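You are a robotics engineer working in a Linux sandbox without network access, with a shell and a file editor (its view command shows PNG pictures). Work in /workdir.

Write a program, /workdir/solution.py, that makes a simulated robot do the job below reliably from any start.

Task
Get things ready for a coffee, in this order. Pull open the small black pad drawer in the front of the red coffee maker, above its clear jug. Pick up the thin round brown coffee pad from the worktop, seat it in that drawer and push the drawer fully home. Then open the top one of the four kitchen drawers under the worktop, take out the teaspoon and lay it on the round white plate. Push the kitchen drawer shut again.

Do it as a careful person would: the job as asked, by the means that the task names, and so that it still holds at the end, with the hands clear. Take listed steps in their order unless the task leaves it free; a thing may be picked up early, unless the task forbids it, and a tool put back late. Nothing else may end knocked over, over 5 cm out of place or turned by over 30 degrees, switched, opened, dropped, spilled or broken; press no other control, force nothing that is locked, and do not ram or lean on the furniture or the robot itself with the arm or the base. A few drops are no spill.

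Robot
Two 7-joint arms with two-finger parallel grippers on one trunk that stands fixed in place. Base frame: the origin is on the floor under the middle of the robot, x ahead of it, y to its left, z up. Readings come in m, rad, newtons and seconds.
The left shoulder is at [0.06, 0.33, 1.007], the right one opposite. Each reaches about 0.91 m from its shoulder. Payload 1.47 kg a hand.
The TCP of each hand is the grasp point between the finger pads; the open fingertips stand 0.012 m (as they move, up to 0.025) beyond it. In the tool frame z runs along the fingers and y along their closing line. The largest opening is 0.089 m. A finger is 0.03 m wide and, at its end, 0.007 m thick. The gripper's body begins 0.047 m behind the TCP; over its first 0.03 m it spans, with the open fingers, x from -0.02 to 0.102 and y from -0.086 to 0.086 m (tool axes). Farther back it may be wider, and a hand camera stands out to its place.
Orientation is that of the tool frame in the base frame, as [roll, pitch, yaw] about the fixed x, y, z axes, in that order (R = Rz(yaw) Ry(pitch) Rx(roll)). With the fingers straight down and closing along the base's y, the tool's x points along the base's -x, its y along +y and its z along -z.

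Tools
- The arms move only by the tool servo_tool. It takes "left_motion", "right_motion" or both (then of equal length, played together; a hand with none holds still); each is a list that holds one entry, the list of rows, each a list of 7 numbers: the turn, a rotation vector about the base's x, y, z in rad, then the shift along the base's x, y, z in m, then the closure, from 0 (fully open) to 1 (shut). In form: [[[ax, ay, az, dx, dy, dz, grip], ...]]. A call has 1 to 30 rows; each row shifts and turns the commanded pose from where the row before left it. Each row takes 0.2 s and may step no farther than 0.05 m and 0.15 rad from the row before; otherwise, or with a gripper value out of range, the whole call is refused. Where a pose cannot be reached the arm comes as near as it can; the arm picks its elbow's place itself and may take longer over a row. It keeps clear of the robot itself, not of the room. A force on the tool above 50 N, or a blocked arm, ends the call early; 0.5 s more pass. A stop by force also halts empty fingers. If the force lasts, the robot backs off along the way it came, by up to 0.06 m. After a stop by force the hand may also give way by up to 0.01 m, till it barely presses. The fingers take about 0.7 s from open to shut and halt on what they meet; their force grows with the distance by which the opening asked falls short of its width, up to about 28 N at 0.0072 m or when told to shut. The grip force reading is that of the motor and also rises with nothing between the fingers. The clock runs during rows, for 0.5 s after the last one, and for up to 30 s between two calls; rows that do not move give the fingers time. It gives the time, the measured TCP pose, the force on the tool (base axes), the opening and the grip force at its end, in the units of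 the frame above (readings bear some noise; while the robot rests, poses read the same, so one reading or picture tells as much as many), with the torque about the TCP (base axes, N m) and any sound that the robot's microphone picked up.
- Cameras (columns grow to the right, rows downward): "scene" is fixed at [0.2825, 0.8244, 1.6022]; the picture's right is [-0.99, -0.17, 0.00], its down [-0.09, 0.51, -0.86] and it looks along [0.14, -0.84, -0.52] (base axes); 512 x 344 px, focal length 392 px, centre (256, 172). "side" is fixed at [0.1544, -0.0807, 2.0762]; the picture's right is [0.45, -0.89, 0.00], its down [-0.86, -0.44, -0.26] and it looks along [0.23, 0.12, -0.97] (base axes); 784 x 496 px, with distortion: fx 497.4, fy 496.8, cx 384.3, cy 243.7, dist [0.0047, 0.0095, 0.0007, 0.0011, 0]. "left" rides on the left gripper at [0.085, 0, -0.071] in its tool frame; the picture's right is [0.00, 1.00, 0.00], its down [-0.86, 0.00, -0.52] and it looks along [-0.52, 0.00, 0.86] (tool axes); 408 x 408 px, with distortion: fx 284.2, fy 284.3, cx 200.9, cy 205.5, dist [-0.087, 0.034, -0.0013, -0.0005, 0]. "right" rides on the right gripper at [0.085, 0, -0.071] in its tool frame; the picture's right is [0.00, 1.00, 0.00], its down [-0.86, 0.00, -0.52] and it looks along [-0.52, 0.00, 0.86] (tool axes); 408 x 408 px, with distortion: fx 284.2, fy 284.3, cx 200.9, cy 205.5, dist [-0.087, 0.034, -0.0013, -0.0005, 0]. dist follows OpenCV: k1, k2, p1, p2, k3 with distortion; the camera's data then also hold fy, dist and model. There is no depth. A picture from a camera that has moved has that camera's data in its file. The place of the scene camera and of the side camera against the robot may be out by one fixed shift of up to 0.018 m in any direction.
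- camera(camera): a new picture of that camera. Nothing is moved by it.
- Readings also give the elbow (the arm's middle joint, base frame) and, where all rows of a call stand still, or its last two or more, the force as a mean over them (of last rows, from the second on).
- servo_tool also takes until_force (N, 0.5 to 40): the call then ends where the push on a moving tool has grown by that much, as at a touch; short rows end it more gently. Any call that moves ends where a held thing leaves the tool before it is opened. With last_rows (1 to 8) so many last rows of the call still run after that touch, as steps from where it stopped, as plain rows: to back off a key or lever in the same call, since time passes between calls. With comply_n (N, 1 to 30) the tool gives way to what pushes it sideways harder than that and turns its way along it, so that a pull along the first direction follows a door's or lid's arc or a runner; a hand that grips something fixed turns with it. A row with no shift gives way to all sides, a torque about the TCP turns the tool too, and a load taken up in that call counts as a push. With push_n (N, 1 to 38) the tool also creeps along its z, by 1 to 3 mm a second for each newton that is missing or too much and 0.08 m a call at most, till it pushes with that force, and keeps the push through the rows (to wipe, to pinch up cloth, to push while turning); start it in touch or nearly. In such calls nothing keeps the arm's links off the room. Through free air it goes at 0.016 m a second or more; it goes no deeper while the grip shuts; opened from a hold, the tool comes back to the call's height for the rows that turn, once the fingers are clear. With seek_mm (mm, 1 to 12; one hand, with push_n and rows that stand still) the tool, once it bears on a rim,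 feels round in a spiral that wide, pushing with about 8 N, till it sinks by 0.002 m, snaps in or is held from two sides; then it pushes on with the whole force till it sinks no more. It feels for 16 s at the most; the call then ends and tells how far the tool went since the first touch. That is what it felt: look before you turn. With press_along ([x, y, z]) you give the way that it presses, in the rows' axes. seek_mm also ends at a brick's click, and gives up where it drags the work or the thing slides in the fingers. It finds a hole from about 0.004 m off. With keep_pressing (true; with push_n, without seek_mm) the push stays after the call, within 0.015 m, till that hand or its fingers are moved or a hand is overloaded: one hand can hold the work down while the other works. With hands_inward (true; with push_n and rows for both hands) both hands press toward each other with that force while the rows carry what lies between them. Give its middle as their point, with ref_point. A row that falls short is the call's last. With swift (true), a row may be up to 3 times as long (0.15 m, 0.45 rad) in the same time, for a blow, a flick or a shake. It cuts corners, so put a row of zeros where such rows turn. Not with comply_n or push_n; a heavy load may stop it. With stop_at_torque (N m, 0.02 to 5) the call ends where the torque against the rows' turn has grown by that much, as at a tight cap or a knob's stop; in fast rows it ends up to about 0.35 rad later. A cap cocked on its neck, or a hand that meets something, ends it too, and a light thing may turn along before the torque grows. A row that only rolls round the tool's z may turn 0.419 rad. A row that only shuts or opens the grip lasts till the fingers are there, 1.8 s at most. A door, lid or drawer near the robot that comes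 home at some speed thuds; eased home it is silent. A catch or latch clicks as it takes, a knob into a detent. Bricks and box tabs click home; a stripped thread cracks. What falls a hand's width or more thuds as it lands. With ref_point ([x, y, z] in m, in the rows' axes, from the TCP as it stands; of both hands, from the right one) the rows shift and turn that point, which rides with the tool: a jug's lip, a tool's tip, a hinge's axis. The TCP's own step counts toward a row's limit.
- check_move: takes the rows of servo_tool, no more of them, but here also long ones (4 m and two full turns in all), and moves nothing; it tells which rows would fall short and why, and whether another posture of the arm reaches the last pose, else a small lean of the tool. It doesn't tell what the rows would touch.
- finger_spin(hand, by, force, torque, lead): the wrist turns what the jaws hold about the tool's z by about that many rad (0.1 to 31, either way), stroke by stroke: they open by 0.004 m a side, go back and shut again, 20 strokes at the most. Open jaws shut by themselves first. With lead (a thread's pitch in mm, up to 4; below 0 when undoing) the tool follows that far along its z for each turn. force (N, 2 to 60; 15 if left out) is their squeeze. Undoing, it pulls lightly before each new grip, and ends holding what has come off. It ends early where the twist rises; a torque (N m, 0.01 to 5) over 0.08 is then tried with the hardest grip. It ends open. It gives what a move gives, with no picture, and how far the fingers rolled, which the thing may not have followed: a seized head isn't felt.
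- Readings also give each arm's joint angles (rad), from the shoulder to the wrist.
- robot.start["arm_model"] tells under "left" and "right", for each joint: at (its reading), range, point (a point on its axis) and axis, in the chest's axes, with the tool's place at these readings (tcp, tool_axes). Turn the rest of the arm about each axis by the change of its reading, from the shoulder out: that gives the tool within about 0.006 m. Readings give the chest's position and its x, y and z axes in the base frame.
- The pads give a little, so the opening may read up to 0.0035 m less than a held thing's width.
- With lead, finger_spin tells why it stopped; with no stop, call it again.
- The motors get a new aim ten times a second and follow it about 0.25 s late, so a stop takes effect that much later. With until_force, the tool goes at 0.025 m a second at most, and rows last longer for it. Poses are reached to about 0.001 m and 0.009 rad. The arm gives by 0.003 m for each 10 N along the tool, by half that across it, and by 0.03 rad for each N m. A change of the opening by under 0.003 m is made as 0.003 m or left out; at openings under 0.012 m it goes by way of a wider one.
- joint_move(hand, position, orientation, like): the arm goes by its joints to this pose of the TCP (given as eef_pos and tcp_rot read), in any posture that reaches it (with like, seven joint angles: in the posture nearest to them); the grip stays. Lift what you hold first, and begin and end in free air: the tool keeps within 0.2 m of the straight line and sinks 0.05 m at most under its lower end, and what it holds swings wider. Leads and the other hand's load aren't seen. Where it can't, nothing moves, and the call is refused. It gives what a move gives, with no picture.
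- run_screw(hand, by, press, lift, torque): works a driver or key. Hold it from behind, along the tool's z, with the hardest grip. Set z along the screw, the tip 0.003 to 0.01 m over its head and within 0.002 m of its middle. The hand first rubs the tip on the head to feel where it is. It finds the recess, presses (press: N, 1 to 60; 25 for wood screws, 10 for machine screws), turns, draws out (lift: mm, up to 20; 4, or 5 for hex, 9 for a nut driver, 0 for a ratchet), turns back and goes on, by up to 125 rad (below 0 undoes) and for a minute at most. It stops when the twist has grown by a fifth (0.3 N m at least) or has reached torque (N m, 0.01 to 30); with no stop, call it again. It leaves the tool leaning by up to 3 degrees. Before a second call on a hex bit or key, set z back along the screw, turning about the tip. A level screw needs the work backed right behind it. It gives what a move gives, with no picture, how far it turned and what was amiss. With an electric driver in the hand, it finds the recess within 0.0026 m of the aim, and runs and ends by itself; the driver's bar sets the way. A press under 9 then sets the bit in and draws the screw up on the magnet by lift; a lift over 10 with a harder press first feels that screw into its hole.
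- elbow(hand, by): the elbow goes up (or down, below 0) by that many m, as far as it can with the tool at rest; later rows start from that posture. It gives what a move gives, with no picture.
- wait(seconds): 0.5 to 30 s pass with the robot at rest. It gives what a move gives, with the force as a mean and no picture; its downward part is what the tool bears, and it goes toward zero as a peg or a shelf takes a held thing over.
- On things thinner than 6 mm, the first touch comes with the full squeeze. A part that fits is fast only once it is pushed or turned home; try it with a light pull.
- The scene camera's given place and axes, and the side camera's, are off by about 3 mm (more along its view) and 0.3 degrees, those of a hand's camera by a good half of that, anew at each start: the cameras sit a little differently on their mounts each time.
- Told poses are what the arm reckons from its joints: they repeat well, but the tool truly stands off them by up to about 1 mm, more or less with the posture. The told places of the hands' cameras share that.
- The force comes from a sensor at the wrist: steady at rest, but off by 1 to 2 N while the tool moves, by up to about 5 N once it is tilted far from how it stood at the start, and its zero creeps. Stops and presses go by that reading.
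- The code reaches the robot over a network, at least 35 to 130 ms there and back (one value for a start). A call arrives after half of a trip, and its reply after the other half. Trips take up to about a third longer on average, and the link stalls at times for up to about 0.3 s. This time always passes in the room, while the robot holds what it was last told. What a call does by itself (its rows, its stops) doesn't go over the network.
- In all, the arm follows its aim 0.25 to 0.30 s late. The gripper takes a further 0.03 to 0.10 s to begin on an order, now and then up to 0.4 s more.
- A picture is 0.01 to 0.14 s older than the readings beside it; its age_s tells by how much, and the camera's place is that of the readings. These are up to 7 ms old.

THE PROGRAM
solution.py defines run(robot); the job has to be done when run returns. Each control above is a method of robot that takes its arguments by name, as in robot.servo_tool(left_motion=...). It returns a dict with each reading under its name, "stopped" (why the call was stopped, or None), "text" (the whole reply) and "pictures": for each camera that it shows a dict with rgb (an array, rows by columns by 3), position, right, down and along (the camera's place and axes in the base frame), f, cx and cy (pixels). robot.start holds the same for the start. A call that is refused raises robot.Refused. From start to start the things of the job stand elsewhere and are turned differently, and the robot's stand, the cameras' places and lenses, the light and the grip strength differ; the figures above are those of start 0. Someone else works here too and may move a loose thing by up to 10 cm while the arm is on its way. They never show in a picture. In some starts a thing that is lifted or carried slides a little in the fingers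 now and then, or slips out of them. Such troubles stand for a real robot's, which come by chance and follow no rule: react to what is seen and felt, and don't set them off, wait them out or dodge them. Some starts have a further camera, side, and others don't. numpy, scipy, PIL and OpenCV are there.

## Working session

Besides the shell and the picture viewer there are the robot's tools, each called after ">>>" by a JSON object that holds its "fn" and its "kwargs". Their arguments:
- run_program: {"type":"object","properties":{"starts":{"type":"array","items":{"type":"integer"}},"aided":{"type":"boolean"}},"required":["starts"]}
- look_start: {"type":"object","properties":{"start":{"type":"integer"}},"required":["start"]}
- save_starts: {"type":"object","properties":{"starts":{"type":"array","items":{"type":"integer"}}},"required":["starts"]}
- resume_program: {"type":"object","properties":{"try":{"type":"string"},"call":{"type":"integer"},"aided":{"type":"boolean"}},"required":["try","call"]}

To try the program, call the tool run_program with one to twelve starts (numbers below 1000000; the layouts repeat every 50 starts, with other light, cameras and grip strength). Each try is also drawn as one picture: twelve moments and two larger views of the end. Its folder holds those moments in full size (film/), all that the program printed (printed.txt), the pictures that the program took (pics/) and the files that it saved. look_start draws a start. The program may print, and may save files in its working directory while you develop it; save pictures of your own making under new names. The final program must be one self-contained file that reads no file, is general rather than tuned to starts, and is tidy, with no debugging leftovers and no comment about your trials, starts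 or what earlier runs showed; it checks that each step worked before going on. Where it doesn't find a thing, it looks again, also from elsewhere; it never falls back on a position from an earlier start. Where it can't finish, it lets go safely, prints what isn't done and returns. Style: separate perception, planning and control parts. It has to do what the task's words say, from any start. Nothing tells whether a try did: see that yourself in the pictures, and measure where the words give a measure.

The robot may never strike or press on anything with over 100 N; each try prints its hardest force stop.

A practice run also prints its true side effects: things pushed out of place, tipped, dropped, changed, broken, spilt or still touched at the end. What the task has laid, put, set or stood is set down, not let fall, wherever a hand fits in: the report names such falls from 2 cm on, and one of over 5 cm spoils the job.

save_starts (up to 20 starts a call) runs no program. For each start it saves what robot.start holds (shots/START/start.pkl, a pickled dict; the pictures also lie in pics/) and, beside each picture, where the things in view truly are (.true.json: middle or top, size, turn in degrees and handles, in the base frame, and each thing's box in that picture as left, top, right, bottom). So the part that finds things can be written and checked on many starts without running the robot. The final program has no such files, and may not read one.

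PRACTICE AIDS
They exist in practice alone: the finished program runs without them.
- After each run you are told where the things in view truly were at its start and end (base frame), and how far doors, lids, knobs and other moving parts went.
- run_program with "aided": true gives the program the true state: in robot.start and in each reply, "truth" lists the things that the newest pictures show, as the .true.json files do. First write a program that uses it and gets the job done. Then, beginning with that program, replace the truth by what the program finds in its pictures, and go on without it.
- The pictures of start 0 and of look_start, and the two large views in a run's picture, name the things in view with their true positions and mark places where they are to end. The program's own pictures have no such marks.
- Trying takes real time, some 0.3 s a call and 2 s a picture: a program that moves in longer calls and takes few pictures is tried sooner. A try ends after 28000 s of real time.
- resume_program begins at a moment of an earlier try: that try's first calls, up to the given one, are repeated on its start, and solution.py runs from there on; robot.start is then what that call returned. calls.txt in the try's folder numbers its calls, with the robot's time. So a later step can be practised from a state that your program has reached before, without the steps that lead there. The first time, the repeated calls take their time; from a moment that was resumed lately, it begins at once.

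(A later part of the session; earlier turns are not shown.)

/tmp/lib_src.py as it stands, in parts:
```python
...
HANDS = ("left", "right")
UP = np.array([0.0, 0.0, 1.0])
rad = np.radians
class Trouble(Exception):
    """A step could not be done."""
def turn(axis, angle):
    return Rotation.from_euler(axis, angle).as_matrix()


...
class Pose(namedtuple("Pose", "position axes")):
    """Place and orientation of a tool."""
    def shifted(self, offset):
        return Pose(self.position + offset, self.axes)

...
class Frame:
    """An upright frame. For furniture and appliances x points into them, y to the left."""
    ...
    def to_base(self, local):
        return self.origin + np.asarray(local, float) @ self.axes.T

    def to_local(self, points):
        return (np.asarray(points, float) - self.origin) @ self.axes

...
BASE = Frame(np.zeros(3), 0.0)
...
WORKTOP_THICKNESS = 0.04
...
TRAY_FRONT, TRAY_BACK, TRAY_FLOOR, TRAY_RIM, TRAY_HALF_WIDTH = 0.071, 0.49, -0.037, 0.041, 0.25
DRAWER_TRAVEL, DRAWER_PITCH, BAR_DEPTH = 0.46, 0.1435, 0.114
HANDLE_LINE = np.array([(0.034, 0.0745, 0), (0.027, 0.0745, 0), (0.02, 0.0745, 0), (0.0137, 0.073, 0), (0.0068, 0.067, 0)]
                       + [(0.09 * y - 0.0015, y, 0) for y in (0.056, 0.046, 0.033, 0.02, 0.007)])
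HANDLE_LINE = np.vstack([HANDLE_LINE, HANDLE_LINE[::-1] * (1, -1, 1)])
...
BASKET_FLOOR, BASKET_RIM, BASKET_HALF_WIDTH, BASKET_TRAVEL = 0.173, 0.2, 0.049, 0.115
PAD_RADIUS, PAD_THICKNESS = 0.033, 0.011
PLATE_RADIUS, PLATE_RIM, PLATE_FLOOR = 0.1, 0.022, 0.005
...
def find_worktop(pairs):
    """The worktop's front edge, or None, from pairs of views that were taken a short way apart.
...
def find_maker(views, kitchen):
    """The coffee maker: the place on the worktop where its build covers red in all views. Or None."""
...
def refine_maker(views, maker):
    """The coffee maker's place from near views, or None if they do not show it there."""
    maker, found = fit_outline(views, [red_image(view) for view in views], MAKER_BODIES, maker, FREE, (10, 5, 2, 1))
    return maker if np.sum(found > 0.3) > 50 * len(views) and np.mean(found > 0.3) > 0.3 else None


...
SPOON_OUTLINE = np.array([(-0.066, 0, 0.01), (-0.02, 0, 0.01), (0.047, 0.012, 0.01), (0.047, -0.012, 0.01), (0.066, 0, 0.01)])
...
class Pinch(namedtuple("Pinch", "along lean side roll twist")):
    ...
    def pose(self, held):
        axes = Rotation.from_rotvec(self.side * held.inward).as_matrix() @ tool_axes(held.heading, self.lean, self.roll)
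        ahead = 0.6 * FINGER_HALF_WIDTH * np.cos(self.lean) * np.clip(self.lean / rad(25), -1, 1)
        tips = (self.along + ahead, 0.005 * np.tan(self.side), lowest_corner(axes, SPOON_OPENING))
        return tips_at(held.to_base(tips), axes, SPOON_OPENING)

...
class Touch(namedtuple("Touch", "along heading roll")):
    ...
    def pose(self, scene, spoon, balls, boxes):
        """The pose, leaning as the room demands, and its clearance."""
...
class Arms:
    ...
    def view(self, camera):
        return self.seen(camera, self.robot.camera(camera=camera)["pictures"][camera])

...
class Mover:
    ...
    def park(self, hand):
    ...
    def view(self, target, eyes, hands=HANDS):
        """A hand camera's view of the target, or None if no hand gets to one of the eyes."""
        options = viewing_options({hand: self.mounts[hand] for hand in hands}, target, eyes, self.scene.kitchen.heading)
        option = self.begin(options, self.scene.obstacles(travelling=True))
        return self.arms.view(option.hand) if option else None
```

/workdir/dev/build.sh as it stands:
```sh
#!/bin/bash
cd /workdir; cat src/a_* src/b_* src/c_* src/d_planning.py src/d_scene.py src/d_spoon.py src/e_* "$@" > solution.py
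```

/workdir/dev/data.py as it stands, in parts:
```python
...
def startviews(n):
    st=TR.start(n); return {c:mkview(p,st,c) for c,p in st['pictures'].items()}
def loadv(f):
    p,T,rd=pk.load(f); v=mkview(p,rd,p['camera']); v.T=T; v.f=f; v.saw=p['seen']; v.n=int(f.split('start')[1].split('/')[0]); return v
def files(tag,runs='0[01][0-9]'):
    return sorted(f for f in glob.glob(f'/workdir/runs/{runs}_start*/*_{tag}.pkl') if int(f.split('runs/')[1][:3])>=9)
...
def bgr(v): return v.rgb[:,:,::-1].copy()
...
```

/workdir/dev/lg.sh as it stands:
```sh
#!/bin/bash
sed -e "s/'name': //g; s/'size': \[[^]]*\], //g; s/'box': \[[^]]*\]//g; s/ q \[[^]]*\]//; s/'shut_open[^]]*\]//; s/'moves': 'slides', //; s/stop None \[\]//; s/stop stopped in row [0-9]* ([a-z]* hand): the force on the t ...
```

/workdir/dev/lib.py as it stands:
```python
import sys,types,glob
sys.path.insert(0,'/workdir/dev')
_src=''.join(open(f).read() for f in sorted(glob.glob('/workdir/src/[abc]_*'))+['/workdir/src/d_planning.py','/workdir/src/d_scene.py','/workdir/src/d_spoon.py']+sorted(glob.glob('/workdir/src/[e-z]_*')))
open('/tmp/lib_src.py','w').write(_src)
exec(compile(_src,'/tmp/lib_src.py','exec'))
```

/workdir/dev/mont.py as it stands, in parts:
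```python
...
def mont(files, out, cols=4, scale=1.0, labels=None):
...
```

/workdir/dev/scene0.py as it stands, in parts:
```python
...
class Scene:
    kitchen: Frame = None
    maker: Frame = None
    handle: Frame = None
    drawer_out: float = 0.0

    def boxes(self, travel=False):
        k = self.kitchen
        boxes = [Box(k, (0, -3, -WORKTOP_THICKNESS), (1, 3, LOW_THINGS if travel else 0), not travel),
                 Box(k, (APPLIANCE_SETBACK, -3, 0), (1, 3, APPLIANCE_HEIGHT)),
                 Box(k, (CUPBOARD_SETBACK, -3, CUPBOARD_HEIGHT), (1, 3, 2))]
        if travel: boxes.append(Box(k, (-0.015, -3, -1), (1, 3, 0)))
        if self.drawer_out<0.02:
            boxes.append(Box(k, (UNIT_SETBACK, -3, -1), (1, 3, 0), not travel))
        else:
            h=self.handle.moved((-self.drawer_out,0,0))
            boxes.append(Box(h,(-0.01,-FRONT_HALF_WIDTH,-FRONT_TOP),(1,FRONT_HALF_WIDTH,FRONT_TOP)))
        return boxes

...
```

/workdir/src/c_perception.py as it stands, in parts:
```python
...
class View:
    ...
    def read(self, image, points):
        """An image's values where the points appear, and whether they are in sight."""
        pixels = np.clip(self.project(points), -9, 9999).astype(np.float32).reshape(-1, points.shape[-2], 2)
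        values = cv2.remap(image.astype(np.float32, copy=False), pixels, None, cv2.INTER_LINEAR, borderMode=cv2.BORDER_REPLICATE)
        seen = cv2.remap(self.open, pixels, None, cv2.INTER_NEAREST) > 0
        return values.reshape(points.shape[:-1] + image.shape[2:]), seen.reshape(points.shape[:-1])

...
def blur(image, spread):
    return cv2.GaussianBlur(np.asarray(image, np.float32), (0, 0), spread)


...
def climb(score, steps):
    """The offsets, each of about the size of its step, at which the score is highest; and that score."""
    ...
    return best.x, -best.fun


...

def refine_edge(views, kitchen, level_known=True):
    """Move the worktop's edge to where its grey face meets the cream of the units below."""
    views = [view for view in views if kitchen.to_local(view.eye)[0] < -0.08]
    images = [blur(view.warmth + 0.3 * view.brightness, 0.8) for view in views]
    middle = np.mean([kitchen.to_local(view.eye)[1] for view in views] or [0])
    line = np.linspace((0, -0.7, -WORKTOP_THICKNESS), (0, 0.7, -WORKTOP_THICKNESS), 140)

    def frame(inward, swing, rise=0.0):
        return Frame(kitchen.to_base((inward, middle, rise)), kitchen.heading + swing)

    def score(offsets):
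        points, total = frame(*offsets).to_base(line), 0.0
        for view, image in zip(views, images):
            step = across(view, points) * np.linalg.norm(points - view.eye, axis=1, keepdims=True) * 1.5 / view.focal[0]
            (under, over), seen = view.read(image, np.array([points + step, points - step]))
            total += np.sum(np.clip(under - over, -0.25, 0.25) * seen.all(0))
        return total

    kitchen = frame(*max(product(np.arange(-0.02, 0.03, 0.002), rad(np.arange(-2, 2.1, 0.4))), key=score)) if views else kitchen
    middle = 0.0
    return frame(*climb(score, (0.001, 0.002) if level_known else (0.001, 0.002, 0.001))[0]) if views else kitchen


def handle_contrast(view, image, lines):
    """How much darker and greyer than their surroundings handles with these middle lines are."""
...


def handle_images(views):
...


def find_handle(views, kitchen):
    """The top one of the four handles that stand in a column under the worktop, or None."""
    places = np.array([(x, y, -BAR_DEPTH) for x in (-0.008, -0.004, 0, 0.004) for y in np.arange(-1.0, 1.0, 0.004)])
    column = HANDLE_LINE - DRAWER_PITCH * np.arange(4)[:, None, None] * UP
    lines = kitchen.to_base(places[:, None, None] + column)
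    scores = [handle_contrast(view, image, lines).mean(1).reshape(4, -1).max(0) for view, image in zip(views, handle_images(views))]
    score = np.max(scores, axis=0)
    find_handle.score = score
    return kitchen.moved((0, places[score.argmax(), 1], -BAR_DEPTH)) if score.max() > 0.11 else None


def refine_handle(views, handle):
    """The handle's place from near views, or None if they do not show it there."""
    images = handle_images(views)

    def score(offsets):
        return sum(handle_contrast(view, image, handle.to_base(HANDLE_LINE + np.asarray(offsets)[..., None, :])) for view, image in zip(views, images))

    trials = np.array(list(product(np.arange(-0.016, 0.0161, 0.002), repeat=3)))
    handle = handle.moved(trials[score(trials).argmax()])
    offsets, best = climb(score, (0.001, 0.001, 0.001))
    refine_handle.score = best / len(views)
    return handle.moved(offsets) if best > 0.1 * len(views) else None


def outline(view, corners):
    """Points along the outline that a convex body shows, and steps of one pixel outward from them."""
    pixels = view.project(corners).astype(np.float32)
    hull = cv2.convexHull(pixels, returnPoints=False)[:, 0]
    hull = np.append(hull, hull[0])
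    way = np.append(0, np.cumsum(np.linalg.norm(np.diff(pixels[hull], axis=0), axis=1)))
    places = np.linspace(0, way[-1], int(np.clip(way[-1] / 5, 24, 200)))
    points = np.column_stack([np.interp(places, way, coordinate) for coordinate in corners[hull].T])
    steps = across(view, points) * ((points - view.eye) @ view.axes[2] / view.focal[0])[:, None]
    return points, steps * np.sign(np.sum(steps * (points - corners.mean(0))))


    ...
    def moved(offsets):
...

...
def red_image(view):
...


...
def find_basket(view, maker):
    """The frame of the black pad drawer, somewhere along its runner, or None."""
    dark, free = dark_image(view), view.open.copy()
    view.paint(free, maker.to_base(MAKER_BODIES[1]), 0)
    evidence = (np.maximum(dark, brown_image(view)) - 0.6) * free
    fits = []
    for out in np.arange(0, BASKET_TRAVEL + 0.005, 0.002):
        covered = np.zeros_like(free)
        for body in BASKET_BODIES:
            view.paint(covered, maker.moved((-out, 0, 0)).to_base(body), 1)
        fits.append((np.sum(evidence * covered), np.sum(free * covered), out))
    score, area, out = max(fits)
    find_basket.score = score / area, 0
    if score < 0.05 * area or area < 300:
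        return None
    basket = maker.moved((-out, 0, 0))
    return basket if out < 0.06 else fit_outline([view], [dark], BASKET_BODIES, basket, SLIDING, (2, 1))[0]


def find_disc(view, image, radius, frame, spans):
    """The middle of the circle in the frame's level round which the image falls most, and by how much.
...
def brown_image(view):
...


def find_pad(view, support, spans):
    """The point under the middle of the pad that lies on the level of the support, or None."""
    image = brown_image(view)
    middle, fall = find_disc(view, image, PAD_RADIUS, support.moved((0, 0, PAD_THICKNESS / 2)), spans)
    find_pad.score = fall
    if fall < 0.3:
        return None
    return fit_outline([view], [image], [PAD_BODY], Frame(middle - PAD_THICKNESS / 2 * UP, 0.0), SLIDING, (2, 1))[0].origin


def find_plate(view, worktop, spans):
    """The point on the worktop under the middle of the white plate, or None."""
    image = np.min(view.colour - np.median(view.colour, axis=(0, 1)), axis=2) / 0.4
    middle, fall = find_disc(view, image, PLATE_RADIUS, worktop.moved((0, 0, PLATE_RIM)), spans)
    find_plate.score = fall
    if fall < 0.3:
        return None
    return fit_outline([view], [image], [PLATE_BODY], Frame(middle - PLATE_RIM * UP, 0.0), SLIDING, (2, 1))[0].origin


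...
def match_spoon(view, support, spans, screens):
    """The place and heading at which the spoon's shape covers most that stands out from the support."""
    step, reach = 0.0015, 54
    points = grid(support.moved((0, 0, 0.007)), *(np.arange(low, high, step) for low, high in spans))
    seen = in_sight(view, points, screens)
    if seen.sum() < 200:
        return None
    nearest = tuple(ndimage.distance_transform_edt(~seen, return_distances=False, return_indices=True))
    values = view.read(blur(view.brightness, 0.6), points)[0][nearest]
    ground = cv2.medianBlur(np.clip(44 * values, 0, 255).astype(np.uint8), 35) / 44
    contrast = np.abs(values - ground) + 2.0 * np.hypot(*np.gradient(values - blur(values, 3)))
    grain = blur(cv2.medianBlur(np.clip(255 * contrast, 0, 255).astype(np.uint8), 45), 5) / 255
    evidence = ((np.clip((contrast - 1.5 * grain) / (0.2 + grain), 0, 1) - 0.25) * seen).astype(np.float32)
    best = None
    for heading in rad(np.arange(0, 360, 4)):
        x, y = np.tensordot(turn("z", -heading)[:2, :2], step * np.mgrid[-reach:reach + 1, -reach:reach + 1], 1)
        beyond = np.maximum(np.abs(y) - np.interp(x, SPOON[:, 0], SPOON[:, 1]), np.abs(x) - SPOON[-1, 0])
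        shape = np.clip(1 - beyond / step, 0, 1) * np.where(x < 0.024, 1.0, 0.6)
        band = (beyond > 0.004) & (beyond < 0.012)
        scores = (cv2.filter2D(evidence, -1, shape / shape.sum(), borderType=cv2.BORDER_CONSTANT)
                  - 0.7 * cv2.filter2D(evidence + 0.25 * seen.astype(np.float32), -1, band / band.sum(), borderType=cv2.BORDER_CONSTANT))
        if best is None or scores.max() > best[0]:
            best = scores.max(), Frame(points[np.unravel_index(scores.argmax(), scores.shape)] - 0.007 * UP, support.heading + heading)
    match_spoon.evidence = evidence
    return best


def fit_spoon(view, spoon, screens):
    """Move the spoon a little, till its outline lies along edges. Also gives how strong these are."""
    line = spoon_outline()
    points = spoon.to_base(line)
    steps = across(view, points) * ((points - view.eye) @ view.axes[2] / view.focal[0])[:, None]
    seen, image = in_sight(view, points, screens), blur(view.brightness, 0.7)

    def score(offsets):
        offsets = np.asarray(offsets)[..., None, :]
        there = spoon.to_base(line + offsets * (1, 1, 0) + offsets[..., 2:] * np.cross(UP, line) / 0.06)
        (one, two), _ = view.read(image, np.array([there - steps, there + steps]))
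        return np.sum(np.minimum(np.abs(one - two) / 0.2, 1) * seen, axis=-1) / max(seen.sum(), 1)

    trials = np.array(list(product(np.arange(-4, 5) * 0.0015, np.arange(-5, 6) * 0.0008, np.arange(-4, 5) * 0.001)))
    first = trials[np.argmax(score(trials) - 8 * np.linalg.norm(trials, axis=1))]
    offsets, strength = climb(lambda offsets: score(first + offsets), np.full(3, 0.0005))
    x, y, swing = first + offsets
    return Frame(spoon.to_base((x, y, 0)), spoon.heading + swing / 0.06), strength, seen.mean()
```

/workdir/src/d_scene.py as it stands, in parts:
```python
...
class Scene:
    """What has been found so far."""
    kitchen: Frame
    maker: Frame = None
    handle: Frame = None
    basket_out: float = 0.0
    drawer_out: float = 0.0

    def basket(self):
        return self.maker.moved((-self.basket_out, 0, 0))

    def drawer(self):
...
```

```bash
cd /workdir && cat dev/truth.py dev/pk.py dev/mont.py; ls runs/015_start10; python3 - <<'E'
import sys; sys.path.insert(0,'dev')
from data import *
ims=[]
for n in (0,1):
    v=startviews(n)
    ims+=[bgr(v[c]) for c in ('scene','left','right')]
mont(ims,'/workdir/view/m1.png',3,0.9)
E
```

```text
import pickle, json, glob
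import numpy as np
def truth(s):
    th={}
    for f in glob.glob(f'/workdir/shots/{s}/pics/*.true.json'):
        for t in json.load(open(f))['things']:
            th[t['name']]=t
    return th
def start(s):
    return pickle.load(open(f'/workdir/shots/{s}/start.pkl','rb'))
def frame(th):
    d=th['top cooker side unit drawer']
    v=np.array(d['centre'][:2])-np.array(d['handles'][0][:2])
    a=-np.array(d['axis'][:2]); yaw=np.arctan2(a[1],a[0])
    return np.array(d['handles'][0][:2]),yaw
if __name__=='__main__':
  for s in range(40):
    th=truth(s); d=start(s)
    o,yaw=frame(th)
    R=np.array([[np.cos(yaw),np.sin(yaw)],[-np.sin(yaw),np.cos(yaw)]])
    f=lambda p:np.round(R@(np.array(p[:2])-o),3)
    print(s,'yaw',round(np.degrees(yaw)),'H',o,'robot',f([0,0]),'cm',f(th['coffee maker pad drawer']['handles'][0]),th['coffee maker pad drawer']['axis'][:2],'pad',f(th['coffee pad']['centre']),'plate',f(th['plate 2h']['top']) if 'plate 2h' in th else None,'dish',f(th['coffee pad dish']['centre']) if 'coffee pad dish' in th else None,'side' in d['pictures'], d['pictures']['left']['f'], d['pictures']['left']['rgb'].shape[:2], d['chest position'][2])
import pickle,glob,sys,cv2,numpy as np
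sys.path.insert(0,'/workdir/dev')
from mont import mont
def load(f):
    r=pickle.load(open(f,"rb")); p=r[0]; p["rgb"]=p["rgb"] if p["rgb"].ndim==3 else cv2.imdecode(p["rgb"],1); p["camera"]=r[3] if len(r)>3 else None; p["seen"]=r[4] if len(r)>4 else None; p['position']=np.array(p['position'])
    return p,{t['name']:t for t in (r[1] or [])},(r[2] if len(r)>2 else None)
def bgr(p): return p['rgb'][:,:,::-1].copy()
if __name__=='__main__':
    fs=sys.argv[4:]; mont([bgr(load(f)[0]) for f in fs],sys.argv[1],int(sys.argv[2]),float(sys.argv[3]),labels=[f[-36:-4] for f in fs])
import sys, cv2, numpy as np
def mont(files, out, cols=4, scale=1.0, labels=None):
    ims=[cv2.imread(f) if isinstance(f,str) else f for f in files]
    ims=[cv2.resize(i,None,fx=scale,fy=scale,interpolation=cv2.INTER_CUBIC if scale>1 else cv2.INTER_AREA) for i in ims]
    h=max(i.shape[0] for i in ims); w=max(i.shape[1] for i in ims)
    rows=(len(ims)+cols-1)//cols
    M=np.zeros((rows*h,cols*w,3),np.uint8)
    for k,i in enumerate(ims):
        r,c=divmod(k,cols)
        M[r*h:r*h+i.shape[0],c*w:c*w+i.shape[1]]=i
        lab=labels[k] if labels else (files[k][-28:] if isinstance(files[k],str) else str(k))
        cv2.putText(M,lab,(c*w+3,r*h+14),cv2.FONT_HERSHEY_SIMPLEX,0.45,(0,255,255),1)
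    cv2.imwrite(out,M)
if __name__=='__main__':
    mont(sys.argv[4:],sys.argv[1],int(sys.argv[2]),float(sys.argv[3]))
01_parkedscene.pkl
02_parkedside.pkl
03_survey.pkl
04_survey.pkl
05_maker.pkl
06_maker.pkl
07_tab.pkl
08_basket.pkl
09_padlook.pkl
10_padnear.pkl
11_padheld.pkl
12_padover.pkl
13_seated.pkl
14_tabout.pkl
15_home.pkl
16_shut.pkl
17_plate.pkl
18_handlehigh.pkl
19_handlelow.pkl
20_handlenear.pkl
21_rim.pkl
22_drawer.pkl
23_drawer.pkl
24_spoonlook.pkl
25_spoontop.pkl
26_spoonnear.pkl
27_spoonheld.pkl
28_spoonlook.pkl
29_spoontop.pkl
30_spoonnear.pkl
31_spoonheld.pkl
32_spoonover.pkl
33_laidnear.pkl
34_laid.pkl
35_rim.pkl
36_handleout.pkl
37_drawershut.pkl
38_endscene.pkl
39_endside.pkl
calls.txt
film
film.png
log.txt
pics
printed.txt
solution.py
```

View /workdir/view/m1.png

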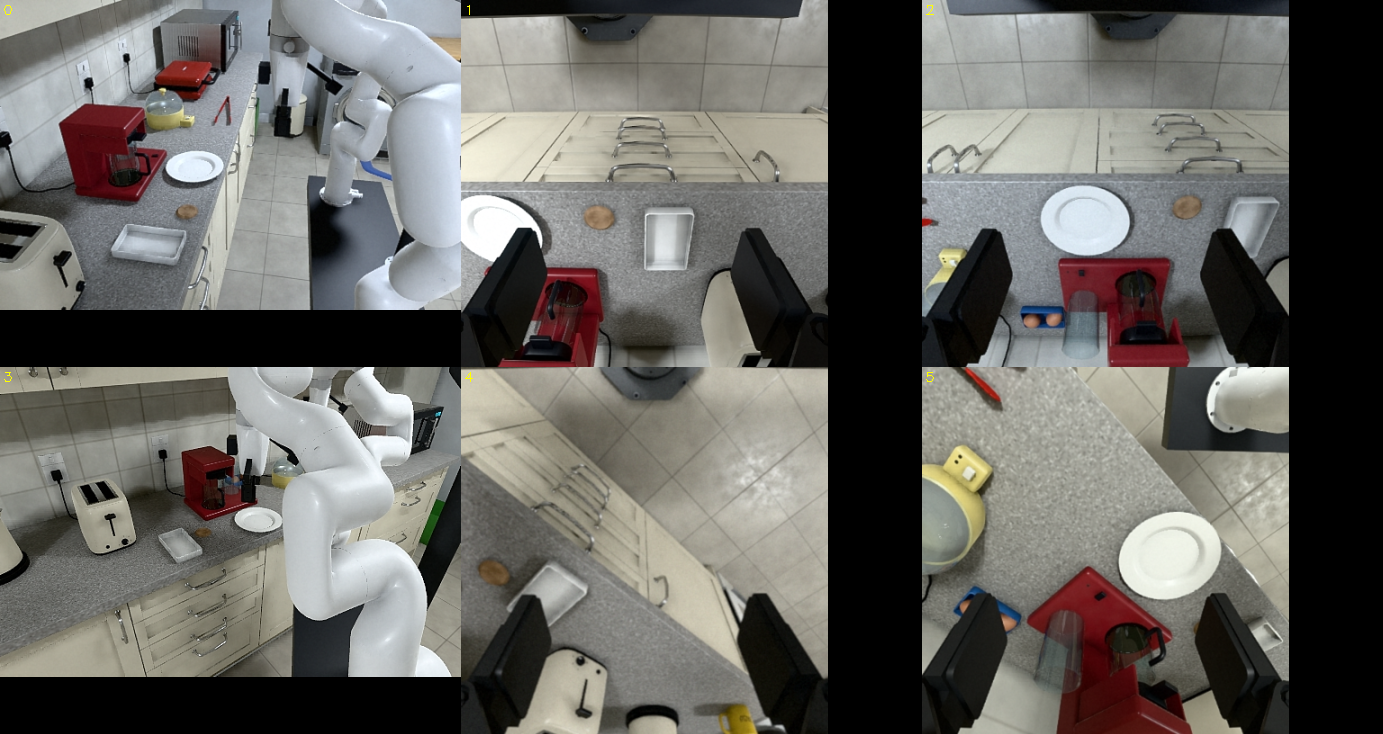

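```bash
cd /workdir && python3 dev/pk.py view/m1.png 5 0.65 runs/015_start10/{22,23,24,25,32,33,34}_*.pkl runs/015_start16/{22,23,24}_*.pkl; dev/lg.sh runs/015_start10/log.txt | head -60; grep -ih "sound\|click\|thud" runs/015_*/calls.txt | head
```

```text
PLAN tab right {} 0.0 cpu 1
grip right t 30.8 p [0.6869, -0.0999, 1.1003] F [-0.4, 3.2, -0.1] w 0.04 
pull right t 32.6 p [0.6571, -0.1002, 1.1001] F [2.4, 2.5, 0.0] w 0.04 
pull right t 36.1 p [0.5728, -0.1004, 1.1003] F [2.0, 3.2, 0.4] w 0.04 
PLAN pad right {'hold': [0.0, 0.44, 3.14], 'seat': [0.44, 3.14, 0.0]} 0.44 cpu 11
touch right t 65.1 p [0.5356, 0.0212, 0.9299] F [-0.2, -0.1, 0.8] w 0.082 FELT
grip right t 67.7 p [0.5356, 0.0211, 0.9347] F [0.0, 0.2, 0.1] w 0.0652 
lift right t 69.5 p [0.5356, 0.021, 1.0149] F [-0.1, -0.1, -0.2] w 0.0652 
over right t 73.1 p [0.6664, -0.1004, 1.1545] F [-0.2, 0.3, 0.3] w 0.0652 
{'coffee pad', 'centre': [0.664, -0.101, 1.135], 'yaw': -9.0, 'tilt': 0, 'foot_top_z': [1.129, 1.141]}
seat right t 76.4 p [0.6646, -0.0994, 1.1232] F [-0.3, -0.2, 0.1] w 0.0652 
open right t 77.4 p [0.6646, -0.0995, 1.1232] F [-0.2, 0.0, 0.1] w 0.0728 
{'coffee pad', 'centre': [0.662, -0.1, 1.089], 'yaw': -9.0, 'tilt': 0, 'foot_top_z': [1.084, 1.095]} {'coffee basket', 'top': [0.661, -0.1, 1.083], 'yaw': -90.0}
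PLAN shut right {} 0.0 cpu 11
grip right t 93.0 p [0.5747, -0.1003, 1.1006] F [1.3, 0.5, 0.2] w 0.04 
push right t 95.4 p [0.6227, -0.1001, 1.1005] F [-2.2, -1.2, -0.2] w 0.04 
push right t 98.2 p [0.6812, -0.1001, 1.1004] F [-0.9, 0.7, -0.2] w 0.04 
home right t 100.2 p [0.6889, -0.1001, 1.1004] F [-1.1, 1.1, -0.1] w 0.04 FELT
{'coffee maker pad drawer', 'centre': [0.763, -0.1, 1.09], 'handles': [[0.702, -0.1, 1.095]], 'axis': [-1.0, 0.0, 0.0], 'now': 0.0, }
PLAN handle right {} 0.0 cpu 13
grip right t 129.1 p [0.4747, 0.0926, 0.7966] F [-0.2, -0.2, 0.0] w 0.0112 
pull right t 134.0 p [0.3303, 0.0924, 0.7965] F [1.5, -1.6, 0.0] w 0.0112 
room 0.35000000000000003
PLAN rim right {} 0.0 cpu 15
grip right t 150.0 p [0.3832, 0.0938, 0.8744] F [-0.9, 1.2, 0.0] w 0.018 
slid right t 154.3 p [0.1768, 0.0934, 0.8744] F [-1.4, 1.5, -0.2] w 0.018 
spoon [-0.025  0.059 -0.029] yaw 75 tilt 13
in right t 190.7 p [0.4337, 0.1216, 0.8066] F [0.0, 0.0, -0.1] w 0.0256 
touch right t 193.8 p [0.442, 0.1316, 0.7929] F [0.0, 0.0, 0.2] w 0.0256 FELT
aim [0.44334969 0.13358412 0.79062568]
grip right t 195.0 p [0.442, 0.1317, 0.7933] F [-0.1, 0.2, 1.4] w 0.0 
lift right t 204.7 p [0.4182, 0.1208, 0.9824] F [0.1, 0.1, -0.2] w 0.0 
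spoon [-0.019  0.059 -0.029] yaw 81 tilt 0
in left t 241.6 p [0.4421, 0.1221, 0.8059] F [-0.2, 0.2, -0.5] w 0.026 
touch left t 244.7 p [0.4506, 0.133, 0.7911] F [-0.5, -0.1, -0.4] w 0.026 FELT
aim [0.45104588 0.13404232 0.78974174]
grip left t 245.9 p [0.4495, 0.1318, 0.7921] F [-0.1, -0.1, 1.8] w 0.0028 
lift left t 256.3 p [0.4116, 0.1245, 0.9804] F [-0.3, 0.2, -0.5] w 0.0028 
over left t 261.5 p [0.5797, -0.2676, 0.9803] F [-0.3, 0.0, -1.1] w 0.0028 
{'teaspoon', 'centre': [0.601, -0.268, 0.958], 'yaw': 12.0, 'tilt': 81, 'foot_top_z': [0.938, 0.978], 'handles': [[0.582, -0.272, 0.957]]}
laid left t 266.1 p [0.5804, -0.2683, 0.9508] F [0.1, 0.4, 0.5] w 0.0028 FELT
aim [ 0.57967593 -0.26799938  0.94574174]
{'teaspoon', 'centre': [0.6, -0.263, 0.927], 'yaw': 11.0, 'tilt': 22, 'foot_top_z': [0.914, 0.941], 'handles': [[0.581, -0.267, 0.927]]} {'plate 2h', 'top': [0.6, -0.27, 0.915], 'yaw': 0.0}
PLAN rim right {} 0.0 cpu 31
grip right t 294.0 p [0.1773, 0.0925, 0.874] F [1.4, 0.5, 0.0] w 0.018 
slid right t 298.3 p [0.3835, 0.0923, 0.8741] F [0.6, 2.1, 0.2] w 0.018 
PLAN handle right {} 0.0 cpu 33
grip right t 310.8 p [0.3283, 0.093, 0.7973] F [-0.3, 0.2, 0.3] w 0.0112 
push right t 313.6 p [0.4564, 0.0931, 0.7972] F [2.2, 1.9, -0.2] w 0.0112 
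home right t 316.6 p [0.472, 0.093, 0.7974] F [-0.5, 0.2, 0.2] w 0.0112 FELT
aim [0.4741363  0.093      0.79703528]
cpu 33.85196306
```

View /workdir/view/m1.png

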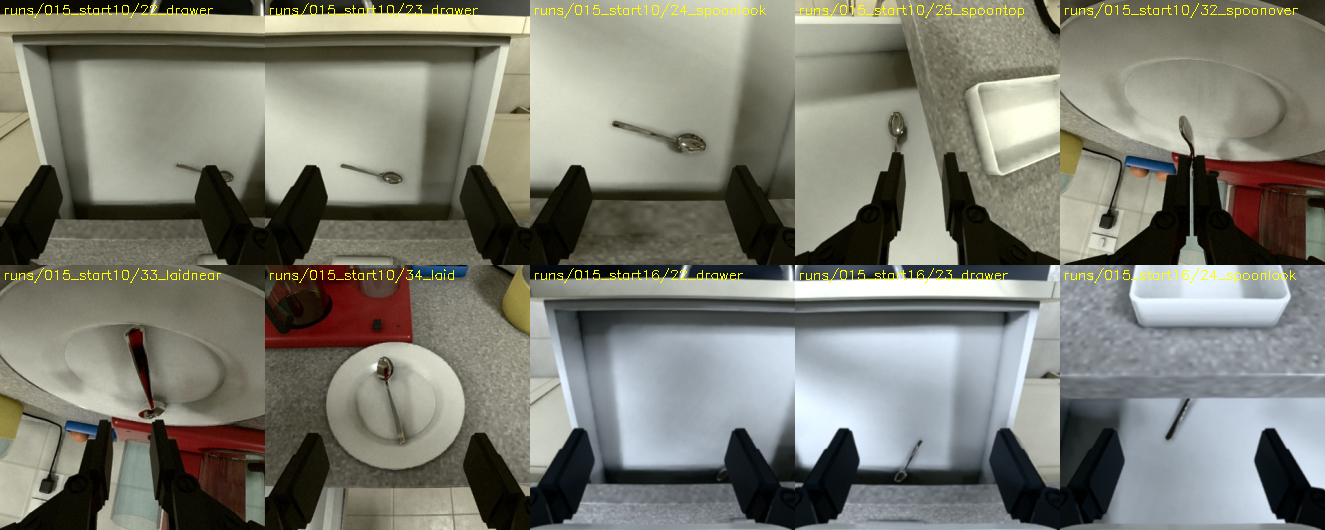

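```bash
cd /workdir && python3 - <<'E'
import re
p='src/c_perception.py'; s=open(p).read()
def rep(a,b):
    global s
    assert s.count(a)==1,(a,s.count(a)); s=s.replace(a,b)
rep('''def refine_edge(views, kitchen, level_known=True):
    """Move the worktop's edge to where its grey face meets the cream of the units below."""
    views = [view for view in views if kitchen.to_local(view.eye)[0] < -0.08]
    images = [blur(view.warmth + 0.3 * view.brightness, 0.8) for view in views]
    middle = np.mean([kitchen.to_local(view.eye)[1] for view in views] or [0])
    line = np.linspace((0, -0.7, -WORKTOP_THICKNESS), (0, 0.7, -WORKTOP_THICKNESS), 140)

    def frame(inward, swing, rise=0.0):
        return Frame(kitchen.to_base((inward, middle, rise)), kitchen.heading + swing)
''','''def refine_edge(views, kitchen):
    """Move the worktop's edge to where its grey face meets the cream of the units below."""
    views = [view for view in views if kitchen.to_local(view.eye)[0] < -0.08]
    if not views:
        return kitchen
    images = [blur(view.warmth + 0.3 * view.brightness, 0.8) for view in views]
    kitchen = kitchen.moved((0, np.mean([kitchen.to_local(view.eye)[1] for view in views]), 0))
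    line = np.linspace((0, -0.7, -WORKTOP_THICKNESS), (0, 0.7, -WORKTOP_THICKNESS), 140)

    def frame(inward, swing):
        return Frame(kitchen.to_base((inward, 0, 0)), kitchen.heading + swing)
''')
rep('''    kitchen = frame(*max(product(np.arange(-0.02, 0.03, 0.002), rad(np.arange(-2, 2.1, 0.4))), key=score)) if views else kitchen
    middle = 0.0
    return frame(*climb(score, (0.001, 0.002) if level_known else (0.001, 0.002, 0.001))[0]) if views else kitchen
''','''    kitchen = frame(*max(product(np.arange(-0.02, 0.03, 0.002), rad(np.arange(-2, 2.1, 0.4))), key=score))
    return frame(*climb(score, (0.001, 0.002))[0])
''')
rep("    find_handle.score = score\n","")
rep("    refine_handle.score = best / len(views)\n","")
rep("    find_basket.score = score / area, 0\n","")
rep("    match_spoon.evidence = evidence\n","")
rep('''def find_pad(view, support, spans):''','''def find_pad(view, support, spans, least):''')
rep('''    find_pad.score = fall
    if fall < 0.3:''','''    if fall < least:''')
rep('''def find_plate(view, worktop, spans):
    """The point on the worktop under the middle of the white plate, or None."""
    image = np.min(view.colour - np.median(view.colour, axis=(0, 1)), axis=2) / 0.4
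''','''def white_image(view):
    return np.min(view.colour - np.median(view.colour, axis=(0, 1)), axis=2) / 0.4


def clutter(view, pad, heading):
    """How much of the ground beside the pad, across that heading, is taken by white or red things."""
    ground = np.array(list(product((-0.016, 0, 0.016), (-0.058, -0.05, -0.042, 0.042, 0.05, 0.058), (0.01,))))
    taken, seen = view.read((blur(white_image(view), 2) > 0.6) | (red_image(view) > 0.5), Frame(pad, heading).to_base(ground))
    return float(np.mean(taken * seen))


def find_plate(view, worktop, spans, least):
    """The point on the worktop under the middle of the white plate, or None."""
    image = white_image(view)
''')
rep('''    find_plate.score = fall
    if fall < 0.3:''','''    if fall < least:''')
rep('''def outline(view, corners):''','''def find_drawer(views, handle):
    """The handle's place somewhere along the drawer's runner, or None."""
    outs = np.arange(0, DRAWER_TRAVEL, 0.003)
    lines = handle.to_base(HANDLE_LINE - outs[:, None, None] * (1, 0, 0))
    score = sum(handle_contrast(view, image, lines) for view, image in zip(views, handle_images(views)))
    return refine_handle(views, handle.moved((-outs[score.argmax()], 0, 0)))


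def outline(view, corners):''')
s=s.rstrip()+'''


def find_spoon(views, support, spans, screens, least):
    """The frame of the spoon that lies on the level of the support, from the best of the views; or None."""
    matches = [(match, view) for view in views if (match := match_spoon(view, support, spans, screens))]
    (score, spoon), view = max(matches, key=lambda entry: entry[0][0], default=((0, None), None))
    return fit_spoon(view, spoon, screens) if score >= least else None


'''
rep('''    """Move the spoon a little, till its outline lies along edges. Also gives how strong these are."""''','''    """Move the spoon a little, till its outline lies along edges."""''')
rep('''    offsets, strength = climb(lambda offsets: score(first + offsets), np.full(3, 0.0005))
    x, y, swing = first + offsets
    return Frame(spoon.to_base((x, y, 0)), spoon.heading + swing / 0.06), strength, seen.mean()
''','''    x, y, swing = first + climb(lambda offsets: score(first + offsets), np.full(3, 0.0005))[0]
    return Frame(spoon.to_base((x, y, 0)), spoon.heading + swing / 0.06)
''')
open(p,'w').write(s)

p='src/d_scene.py'; s=open(p).read()
rep("    kitchen: Frame\n","    kitchen: Frame = None\n")
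open(p,'w').write(s)
E
python3 - <<'E'
import sys; sys.path.insert(0,'/workdir/dev')
from data import *
# plate seen with the spoon in hand; pad seen from just above; spoon scores
for f in files('spoonover'):
    v=loadv(f); P=np.array(v.T['plate 2h']['top']); P[2]=0.91
    out=[]
    for d in ((0,0),(0.05,0.03)):
        r=find_plate(v,Frame(P+(*d,0),0),[(-0.12,0.12)]*2,0.0); sc=find_disc(v,white_image(v),PLATE_RADIUS,Frame(P+(*d,PLATE_RIM),0),[(-0.12,0.12)]*2)[1]
        out.append((np.round(1000*(r-P)[:2]),round(float(sc),2)))
    print(f[14:],out)
for f in files('padnear'):
    v=loadv(f); P=np.array(v.T['coffee pad']['centre']); P[2]=0.91
    r=find_pad(v,Frame(P,0),[(-0.12,0.12)]*2,0.0); sc=find_disc(v,brown_image(v),PAD_RADIUS,Frame(P+(0,0,.005),0),[(-0.12,0.12)]*2)[1]
    print(f[14:],np.round(1000*(r-P)[:2]),round(float(sc),2))
E
```

```text
009_start0/27_spoonover.pkl [(array([-54., 111.]), 0.22), (array([-53., 111.]), 0.24)]
009_start23/27_spoonover.pkl [(array([ 0., -2.]), 0.75), (array([ 0., -2.]), 0.75)]
009_start8/27_spoonover.pkl [(array([-1.,  3.]), 0.88), (array([-1.,  3.]), 0.89)]
012_start0/28_spoonover.pkl [(array([2., 8.]), 0.59), (array([2., 9.]), 0.59)]
012_start2/28_spoonover.pkl [(array([-2.,  1.]), 0.67), (array([-2.,  1.]), 0.67)]
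012_start6/28_spoonover.pkl [(array([-4.,  1.]), 0.65), (array([-4.,  1.]), 0.67)]
012_start7/28_spoonover.pkl [(array([-4.,  5.]), 0.54), (array([-4.,  5.]), 0.55)]
012_start9/28_spoonover.pkl [(array([-8.,  9.]), 0.5), (array([-8., 10.]), 0.49)]
015_start10/32_spoonover.pkl [(array([-1.,  4.]), 0.6), (array([2., 4.]), 0.6)]
015_start11/32_spoonover.pkl [(array([-2.,  9.]), 0.45), (array([-2.,  9.]), 0.46)]
015_start12/28_spoonover.pkl [(array([-0.,  2.]), 0.52), (array([-0.,  2.]), 0.52)]
015_start13/28_spoonover.pkl [(array([-5.,  5.]), 0.52), (array([-5.,  5.]), 0.52)]
015_start15/28_spoonover.pkl [(array([ 8., -2.]), 0.46), (array([ 8., -2.]), 0.45)]
015_start17/28_spoonover.pkl [(array([-6.,  8.]), 0.54), (array([-6.,  8.]), 0.54)]
009_start0/10_padnear.pkl [1. 2.] 0.96
009_start22/10_padnear.pkl [ 0. -1.] 0.94
009_start23/10_padnear.pkl [1. 2.] 0.96
009_start32/10_padnear.pkl [ 1. -1.] 0.75
009_start4/10_padnear.pkl [1. 0.] 0.97
009_start8/10_padnear.pkl [-0.  3.] 0.68
012_start0/10_padnear.pkl [-0.  2.] 0.95
012_start2/10_padnear.pkl [1. 1.] 0.95
012_start22/10_padnear.pkl [ 0. -0.] 0.95
012_start6/10_padnear.pkl [ 1. -1.] 0.95
012_start7/10_padnear.pkl [ 3. -1.] 0.96
012_start9/10_padnear.pkl [3. 2.] 0.95
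015_start10/10_padnear.pkl [1. 2.] 0.96
015_start11/10_padnear.pkl [0. 2.] 0.96
015_start12/10_padnear.pkl [3. 1.] 0.93
015_start13/10_padnear.pkl [3. 2.] 0.95
015_start15/10_padnear.pkl [0. 0.] 0.95
015_start16/10_padnear.pkl [2. 1.] 0.93
015_start17/10_padnear.pkl [2. 1.] 0.93
015_start22/10_padnear.pkl [ 0. -0.] 0.95
```

```bash
cd /workdir && grep -h "^lift" runs/01[25]_*/log.txt | grep -o " w 0.00[0-9]*" | sort | uniq -c | tr '\n' ' '
cat > src/f_scout.py <<'E'


# ======================================================================================
# Looking: where to point the cameras, and what to conclude from their pictures
# ======================================================================================

def around(reach):
    return [(-reach, reach)] * 2


class Scout:
    """Finds things roughly in wide views and then exactly from near, and keeps the scene up to date."""
    WORKTOP = (0.0, 0.45), (-0.9, 0.9)
    NEARBY = around(0.12)  # a loose thing may have been moved meanwhile

    def __init__(self, mover, pictures):
        self.mover, self.arms, self.scene = mover, mover.arms, mover.scene
        self.fixed = [camera for camera in pictures if camera not in HANDS]
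        self.wide = [self.arms.seen(camera, pictures[camera]) for camera in (*HANDS, *self.fixed)]
        self.last_seen = {}

    def look(self, frame, target, *eyes):
        view = self.mover.view(frame.to_base(target), frame.to_base(eyes))
        if view is None:
            raise Trouble("no hand gets to where its camera has to look from")
        return view

    def surveys(self):
        """Sets of wide views: those at hand, and then new ones from other places along the worktop."""
        yield self.wide
        kitchen = self.scene.kitchen
        for places in ((-0.2, 0.2), (0.45, 0.0, -0.45)):
            for hand in HANDS:
                self.mover.park(hand)
            views = [self.arms.view(camera) for camera in self.fixed]
            for y in np.add(places, kitchen.to_local(BASE.origin)[1]):
                views.append(self.mover.view(kitchen.to_base((0.08, y, 0)), kitchen.to_base([(-0.22, y, 0.4), (-0.28, y, 0.33)])))
            self.wide = [view for view in views[::-1] if view]
            yield self.wide

    def seek(self, name, spot, confirm):
        """Try the place where a thing was last seen, then those that spot(views) gives, till confirm(place) finds it."""
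        def places():
            yield self.last_seen.get(name)
            for views in self.surveys():
                yield from spot(views)

        for place in places():
            with suppress(Trouble):
                if place is not None and (found := confirm(place)) is not None:
                    self.last_seen[name] = found
                    return found
        raise Trouble(f"the {name} is nowhere to be seen")

    def worktop(self):
        for tilt, shift in ((0, -0.06), (-25, 0.06), (50, -0.06)):
            pairs = []
            for hand in HANDS:
                position, axes = self.arms.pose(hand)
                first = Pose(position, turn("y", rad(tilt)) @ axes)
                pairs.append([self.arms.view_from(hand, pose) for pose in (first, first.shifted((shift, 0, 0)))])
            if kitchen := find_worktop(pairs):
                self.scene.kitchen = refine_edge([view for pair in pairs for view in pair], kitchen)
                return
        raise Trouble("the worktop is nowhere to be seen")

    def maker(self):
        """Find the coffee maker, and how far its basket is out."""
        def confirm(maker):
            self.scene.maker = maker
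            views = [self.look(maker, (-0.05, -0.02, 0.13), (-0.36, y, 0.34), (-0.42, y, 0.3)) for y in (-0.08, 0.08)]
            maker = find_maker(views, kitchen)
            maker = maker and refine_maker(views, maker)
            basket = maker and find_basket(views[-1], maker)
            if basket:
                self.scene.maker, self.scene.basket_out = maker, -maker.to_local(basket.origin)[0]
                return maker
            return None

        kitchen = self.scene.kitchen
        self.seek("coffee maker", lambda views: [find_maker(views, kitchen)], confirm)

    def basket(self):
        """Look into the basket from near; gives where the pad lies in or on it, or None."""
        for aside in (0.0, 0.06):
            maker = self.scene.maker
            view = self.look(maker, (-0.1, 0, BASKET_FLOOR), (-0.245, aside, 0.38), (-0.3, aside, 0.36), (-0.36, aside, 0.34))
            if basket := find_basket(view, maker):
                x, y, _ = maker.to_local(basket.origin)
                self.scene.maker, self.scene.basket_out = maker.moved((0, y, 0)), -x
                return find_pad(view, basket.moved(BASKET_FLOOR * UP), around(0.05), 0.4)
            self.maker()
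        raise Trouble("the pad drawer is not to be seen")

    def on_worktop(self, point):
        return Frame(np.append(point[:2], self.scene.kitchen.origin[2]), self.scene.kitchen.heading)

    def pad(self):
        """The point under the pad, and a near view of it."""
        def confirm(place):
            views.append(self.look(self.on_worktop(place), (0, 0, 0), (-0.12, 0, 0.25), (-0.2, 0, 0.25)))
            return find_pad(views[-1], self.on_worktop(place), self.NEARBY, 0.45)

        views = []
        return self.seek("coffee pad", lambda wide: (find_pad(view, self.scene.kitchen, self.WORKTOP, 0.55) for view in wide), confirm), views[-1]

    def pad_ahead(self, hand, pad):
        """The pad's place as the hand that is about to take it sees it, or None."""
        return find_pad(self.arms.view(hand), self.on_worktop(pad), self.NEARBY, 0.4)

    def plate(self):
        """The middle of the plate's floor, and the spoon if it lies on or beside the plate."""
        def confirm(place):
            views.append(self.look(self.on_worktop(place), (0, 0, 0), (-0.12, 0, 0.29), (-0.22, 0, 0.3)))
            return find_plate(views[-1], self.on_worktop(place), self.NEARBY, 0.5)

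        views = []
        middle = self.seek("plate", lambda wide: (find_plate(view, self.scene.kitchen, self.WORKTOP, 0.55) for view in wide), confirm)
        return self.on_worktop(middle).moved(PLATE_FLOOR * UP), views[-1]

    def plate_below(self, hand, plate):
        """The plate's middle as the hand over it sees it; where it was, if the hand does not see it."""
        middle = find_plate(self.arms.view(hand), self.on_worktop(plate), self.NEARBY, 0.4)
        return plate if middle is None else middle + PLATE_FLOOR * UP

    def handle_views(self, handle):
        return [self.look(handle, (0, 0, 0), (-0.12, 0, 0.28), (-0.16, 0, 0.28)),
                self.look(handle, (0, 0, -0.02), (-0.2, 0, 0.1), (-0.2, 0, 0.15), (-0.13, 0, 0.15))]

    def handle(self):
        """Find the handle of the top drawer, which is shut."""
        self.scene.handle = self.seek("top drawer", lambda views: [find_handle(views, self.scene.kitchen)],
                                      lambda handle: refine_handle(self.handle_views(handle), handle))
        self.scene.kitchen = self.scene.handle.moved((0.002, 0, BAR_DEPTH))

    def drawer(self):
        """See how far the kitchen drawer is out."""
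        handle = find_drawer(self.handle_views(self.scene.drawer()), self.scene.handle)
        if handle is None:
            raise Trouble("the drawer's handle is not to be seen")
        self.scene.drawer_out = -self.scene.handle.to_local(handle.origin)[0]

    def spoon_near(self, spoon, spans, least):
        """The spoon's frame from a near view that shows all of it, or None."""
        screens = self.scene.screens()
        place = Frame(spoon.origin, self.scene.kitchen.heading)
        view = self.look(place, (0, 0, 0), *clear_eyes(place, spoon.to_base(SPOON_OUTLINE), screens))
        return find_spoon([view], place, spans, screens, least)

    def spoon_in_drawer(self):
        """Look the drawer's floor over, from above and then from lower down; None if the spoon is not there."""
        scene = self.scene
        floor = scene.handle.moved(TRAY_FLOOR * UP)
        front, back = TRAY_FRONT - scene.drawer_out, TRAY_BACK - scene.drawer_out
        spans = (front + 0.004, back - 0.004), (0.006 - TRAY_HALF_WIDTH, TRAY_HALF_WIDTH - 0.006)
        near = max(-0.27, front)
        for target, eye in (((near / 2 + 0.02, 0), (near, 0.337)), ((0.12, 0), (near, 0.2))):
            views = [self.look(floor, (target[0], y, 0), (eye[0], y, eye[1]), (eye[0] + 0.05, y, eye[1])) for y in (-0.11, 0.11)]
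            spoon = find_spoon(views, floor, spans, scene.screens(), 0.15)
            if spoon:
                x, y, _ = floor.to_local(spoon.origin)
                close = [(max(low - at, -0.13), min(high - at, 0.13)) for (low, high), at in zip(spans, (x, y))]
                if spoon := self.spoon_near(spoon, close, 0.2):
                    return spoon
        return None
E
cat runs/015_start22/log.txt | dev/lg.sh | tail -32; grep -n "left the\|slip" -r runs/015_start22/*.txt | cut -c1-300 | head
```

```text
      1  w 0.0028       1  w 0.0033       2  w 0.0072       2  w 0.0076       5  w 0.0077 spoon [ 0.024 -0.063 -0.029] yaw 59 tilt 0
in left t 238.8 p [0.4137, 0.0005, 0.8067] F [-0.4, 0.1, -0.1] w 0.0256 
touch left t 241.9 p [0.4258, 0.0034, 0.793] F [-0.7, 0.2, 0.3] w 0.0256 FELT
aim [0.42827284 0.00432471 0.79062568]
grip left t 242.8 p [0.4257, 0.0034, 0.7929] F [-0.6, -0.1, 0.1] w 0.0 
lift left t 254.4 p [0.3237, 0.0001, 0.9819] F [-0.3, 0.4, -0.1] w 0.0 
spoon [ 0.025 -0.064 -0.029] yaw 60 tilt 3
in left t 283.2 p [0.4154, -0.0023, 0.8065] F [-0.8, -0.1, 0.0] w 0.0256 
touch left t 286.3 p [0.4286, 0.0022, 0.7933] F [-0.4, -0.1, 0.1] w 0.0256 FELT
aim [0.42972455 0.00291453 0.79062568]
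grip left t 287.2 p [0.4286, 0.0023, 0.7932] F [-0.4, 0.1, 0.1] w 0.0 
lift left t 298.8 p [0.3243, -0.0026, 0.9825] F [-0.6, 0.0, 0.0] w 0.0 
spoon [ 0.029 -0.066 -0.029] yaw 63 tilt 18
in left t 324.3 p [0.4054, -0.0213, 0.7978] F [-0.8, 0.1, 0.2] w 0.0 
touch left t 327.2 p [0.4158, -0.021, 0.7831] F [-0.3, 0.6, 1.6] w 0.0 FELT
off -0.0012942792090837258
dragged left t 336.2 p [0.2934, -0.0343, 0.7862] F [0.5, 0.2, 4.4] w 0.0 
spoon [-0.104 -0.079 -0.029] yaw 61 tilt 5
in left t 366.7 p [0.3185, 0.0034, 0.7986] F [0.1, -0.1, 0.0] w 0.0256 
touch left t 369.3 p [0.3184, 0.0034, 0.7848] F [0.3, 0.0, 0.2] w 0.0256 FELT
aim [0.31818228 0.00350456 0.78333165]
grip left t 370.4 p [0.3183, 0.0034, 0.7849] F [0.4, 0.1, 0.0] w 0.0077 
lift left t 372.7 p [0.3183, 0.0036, 0.8287] F [-0.1, 0.2, -0.5] w 0.0 stop stopped in row 10 (left hand): the held thing left the tool; the commanded pose is now the measured one []
PLAN rim left {} 0.36 cpu 37
grip left t 384.3 p [0.1782, -0.0274, 0.8733] F [0.5, 0.1, 0.0] w 0.0179 
slid left t 387.4 p [0.3333, -0.0276, 0.8733] F [-0.1, -1.5, 0.2] w 0.0179 
PLAN handle left {} 0.7 cpu 39
grip left t 399.1 p [0.2796, 0.0908, 0.797] F [-0.2, 0.1, -0.4] w 0.0112 
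push left t 401.8 p [0.4061, 0.0908, 0.797] F [0.9, 1.9, -0.1] w 0.0112 
home left t 404.7 p [0.4235, 0.0909, 0.7969] F [-0.5, 0.4, -0.4] w 0.0112 FELT
aim [0.42504023 0.09042885 0.79679307]
cpu 39.432277352
runs/015_start22/log.txt:55:lift left t 372.7 p [0.3183, 0.0036, 0.8287] F [-0.1, 0.2, -0.5] w 0.0 q [ 0.76  0.05  0.14  2.42 -0.01  0.67 -1.17] stop stopped in row 10 (left hand): the held thing left the tool; the commanded pose is now the measured one []
runs/015_start22/printed.txt:11:lost 0.0 stopped in row 10 (left hand): the held thing left the tool; the commanded pose is now the measured one
```

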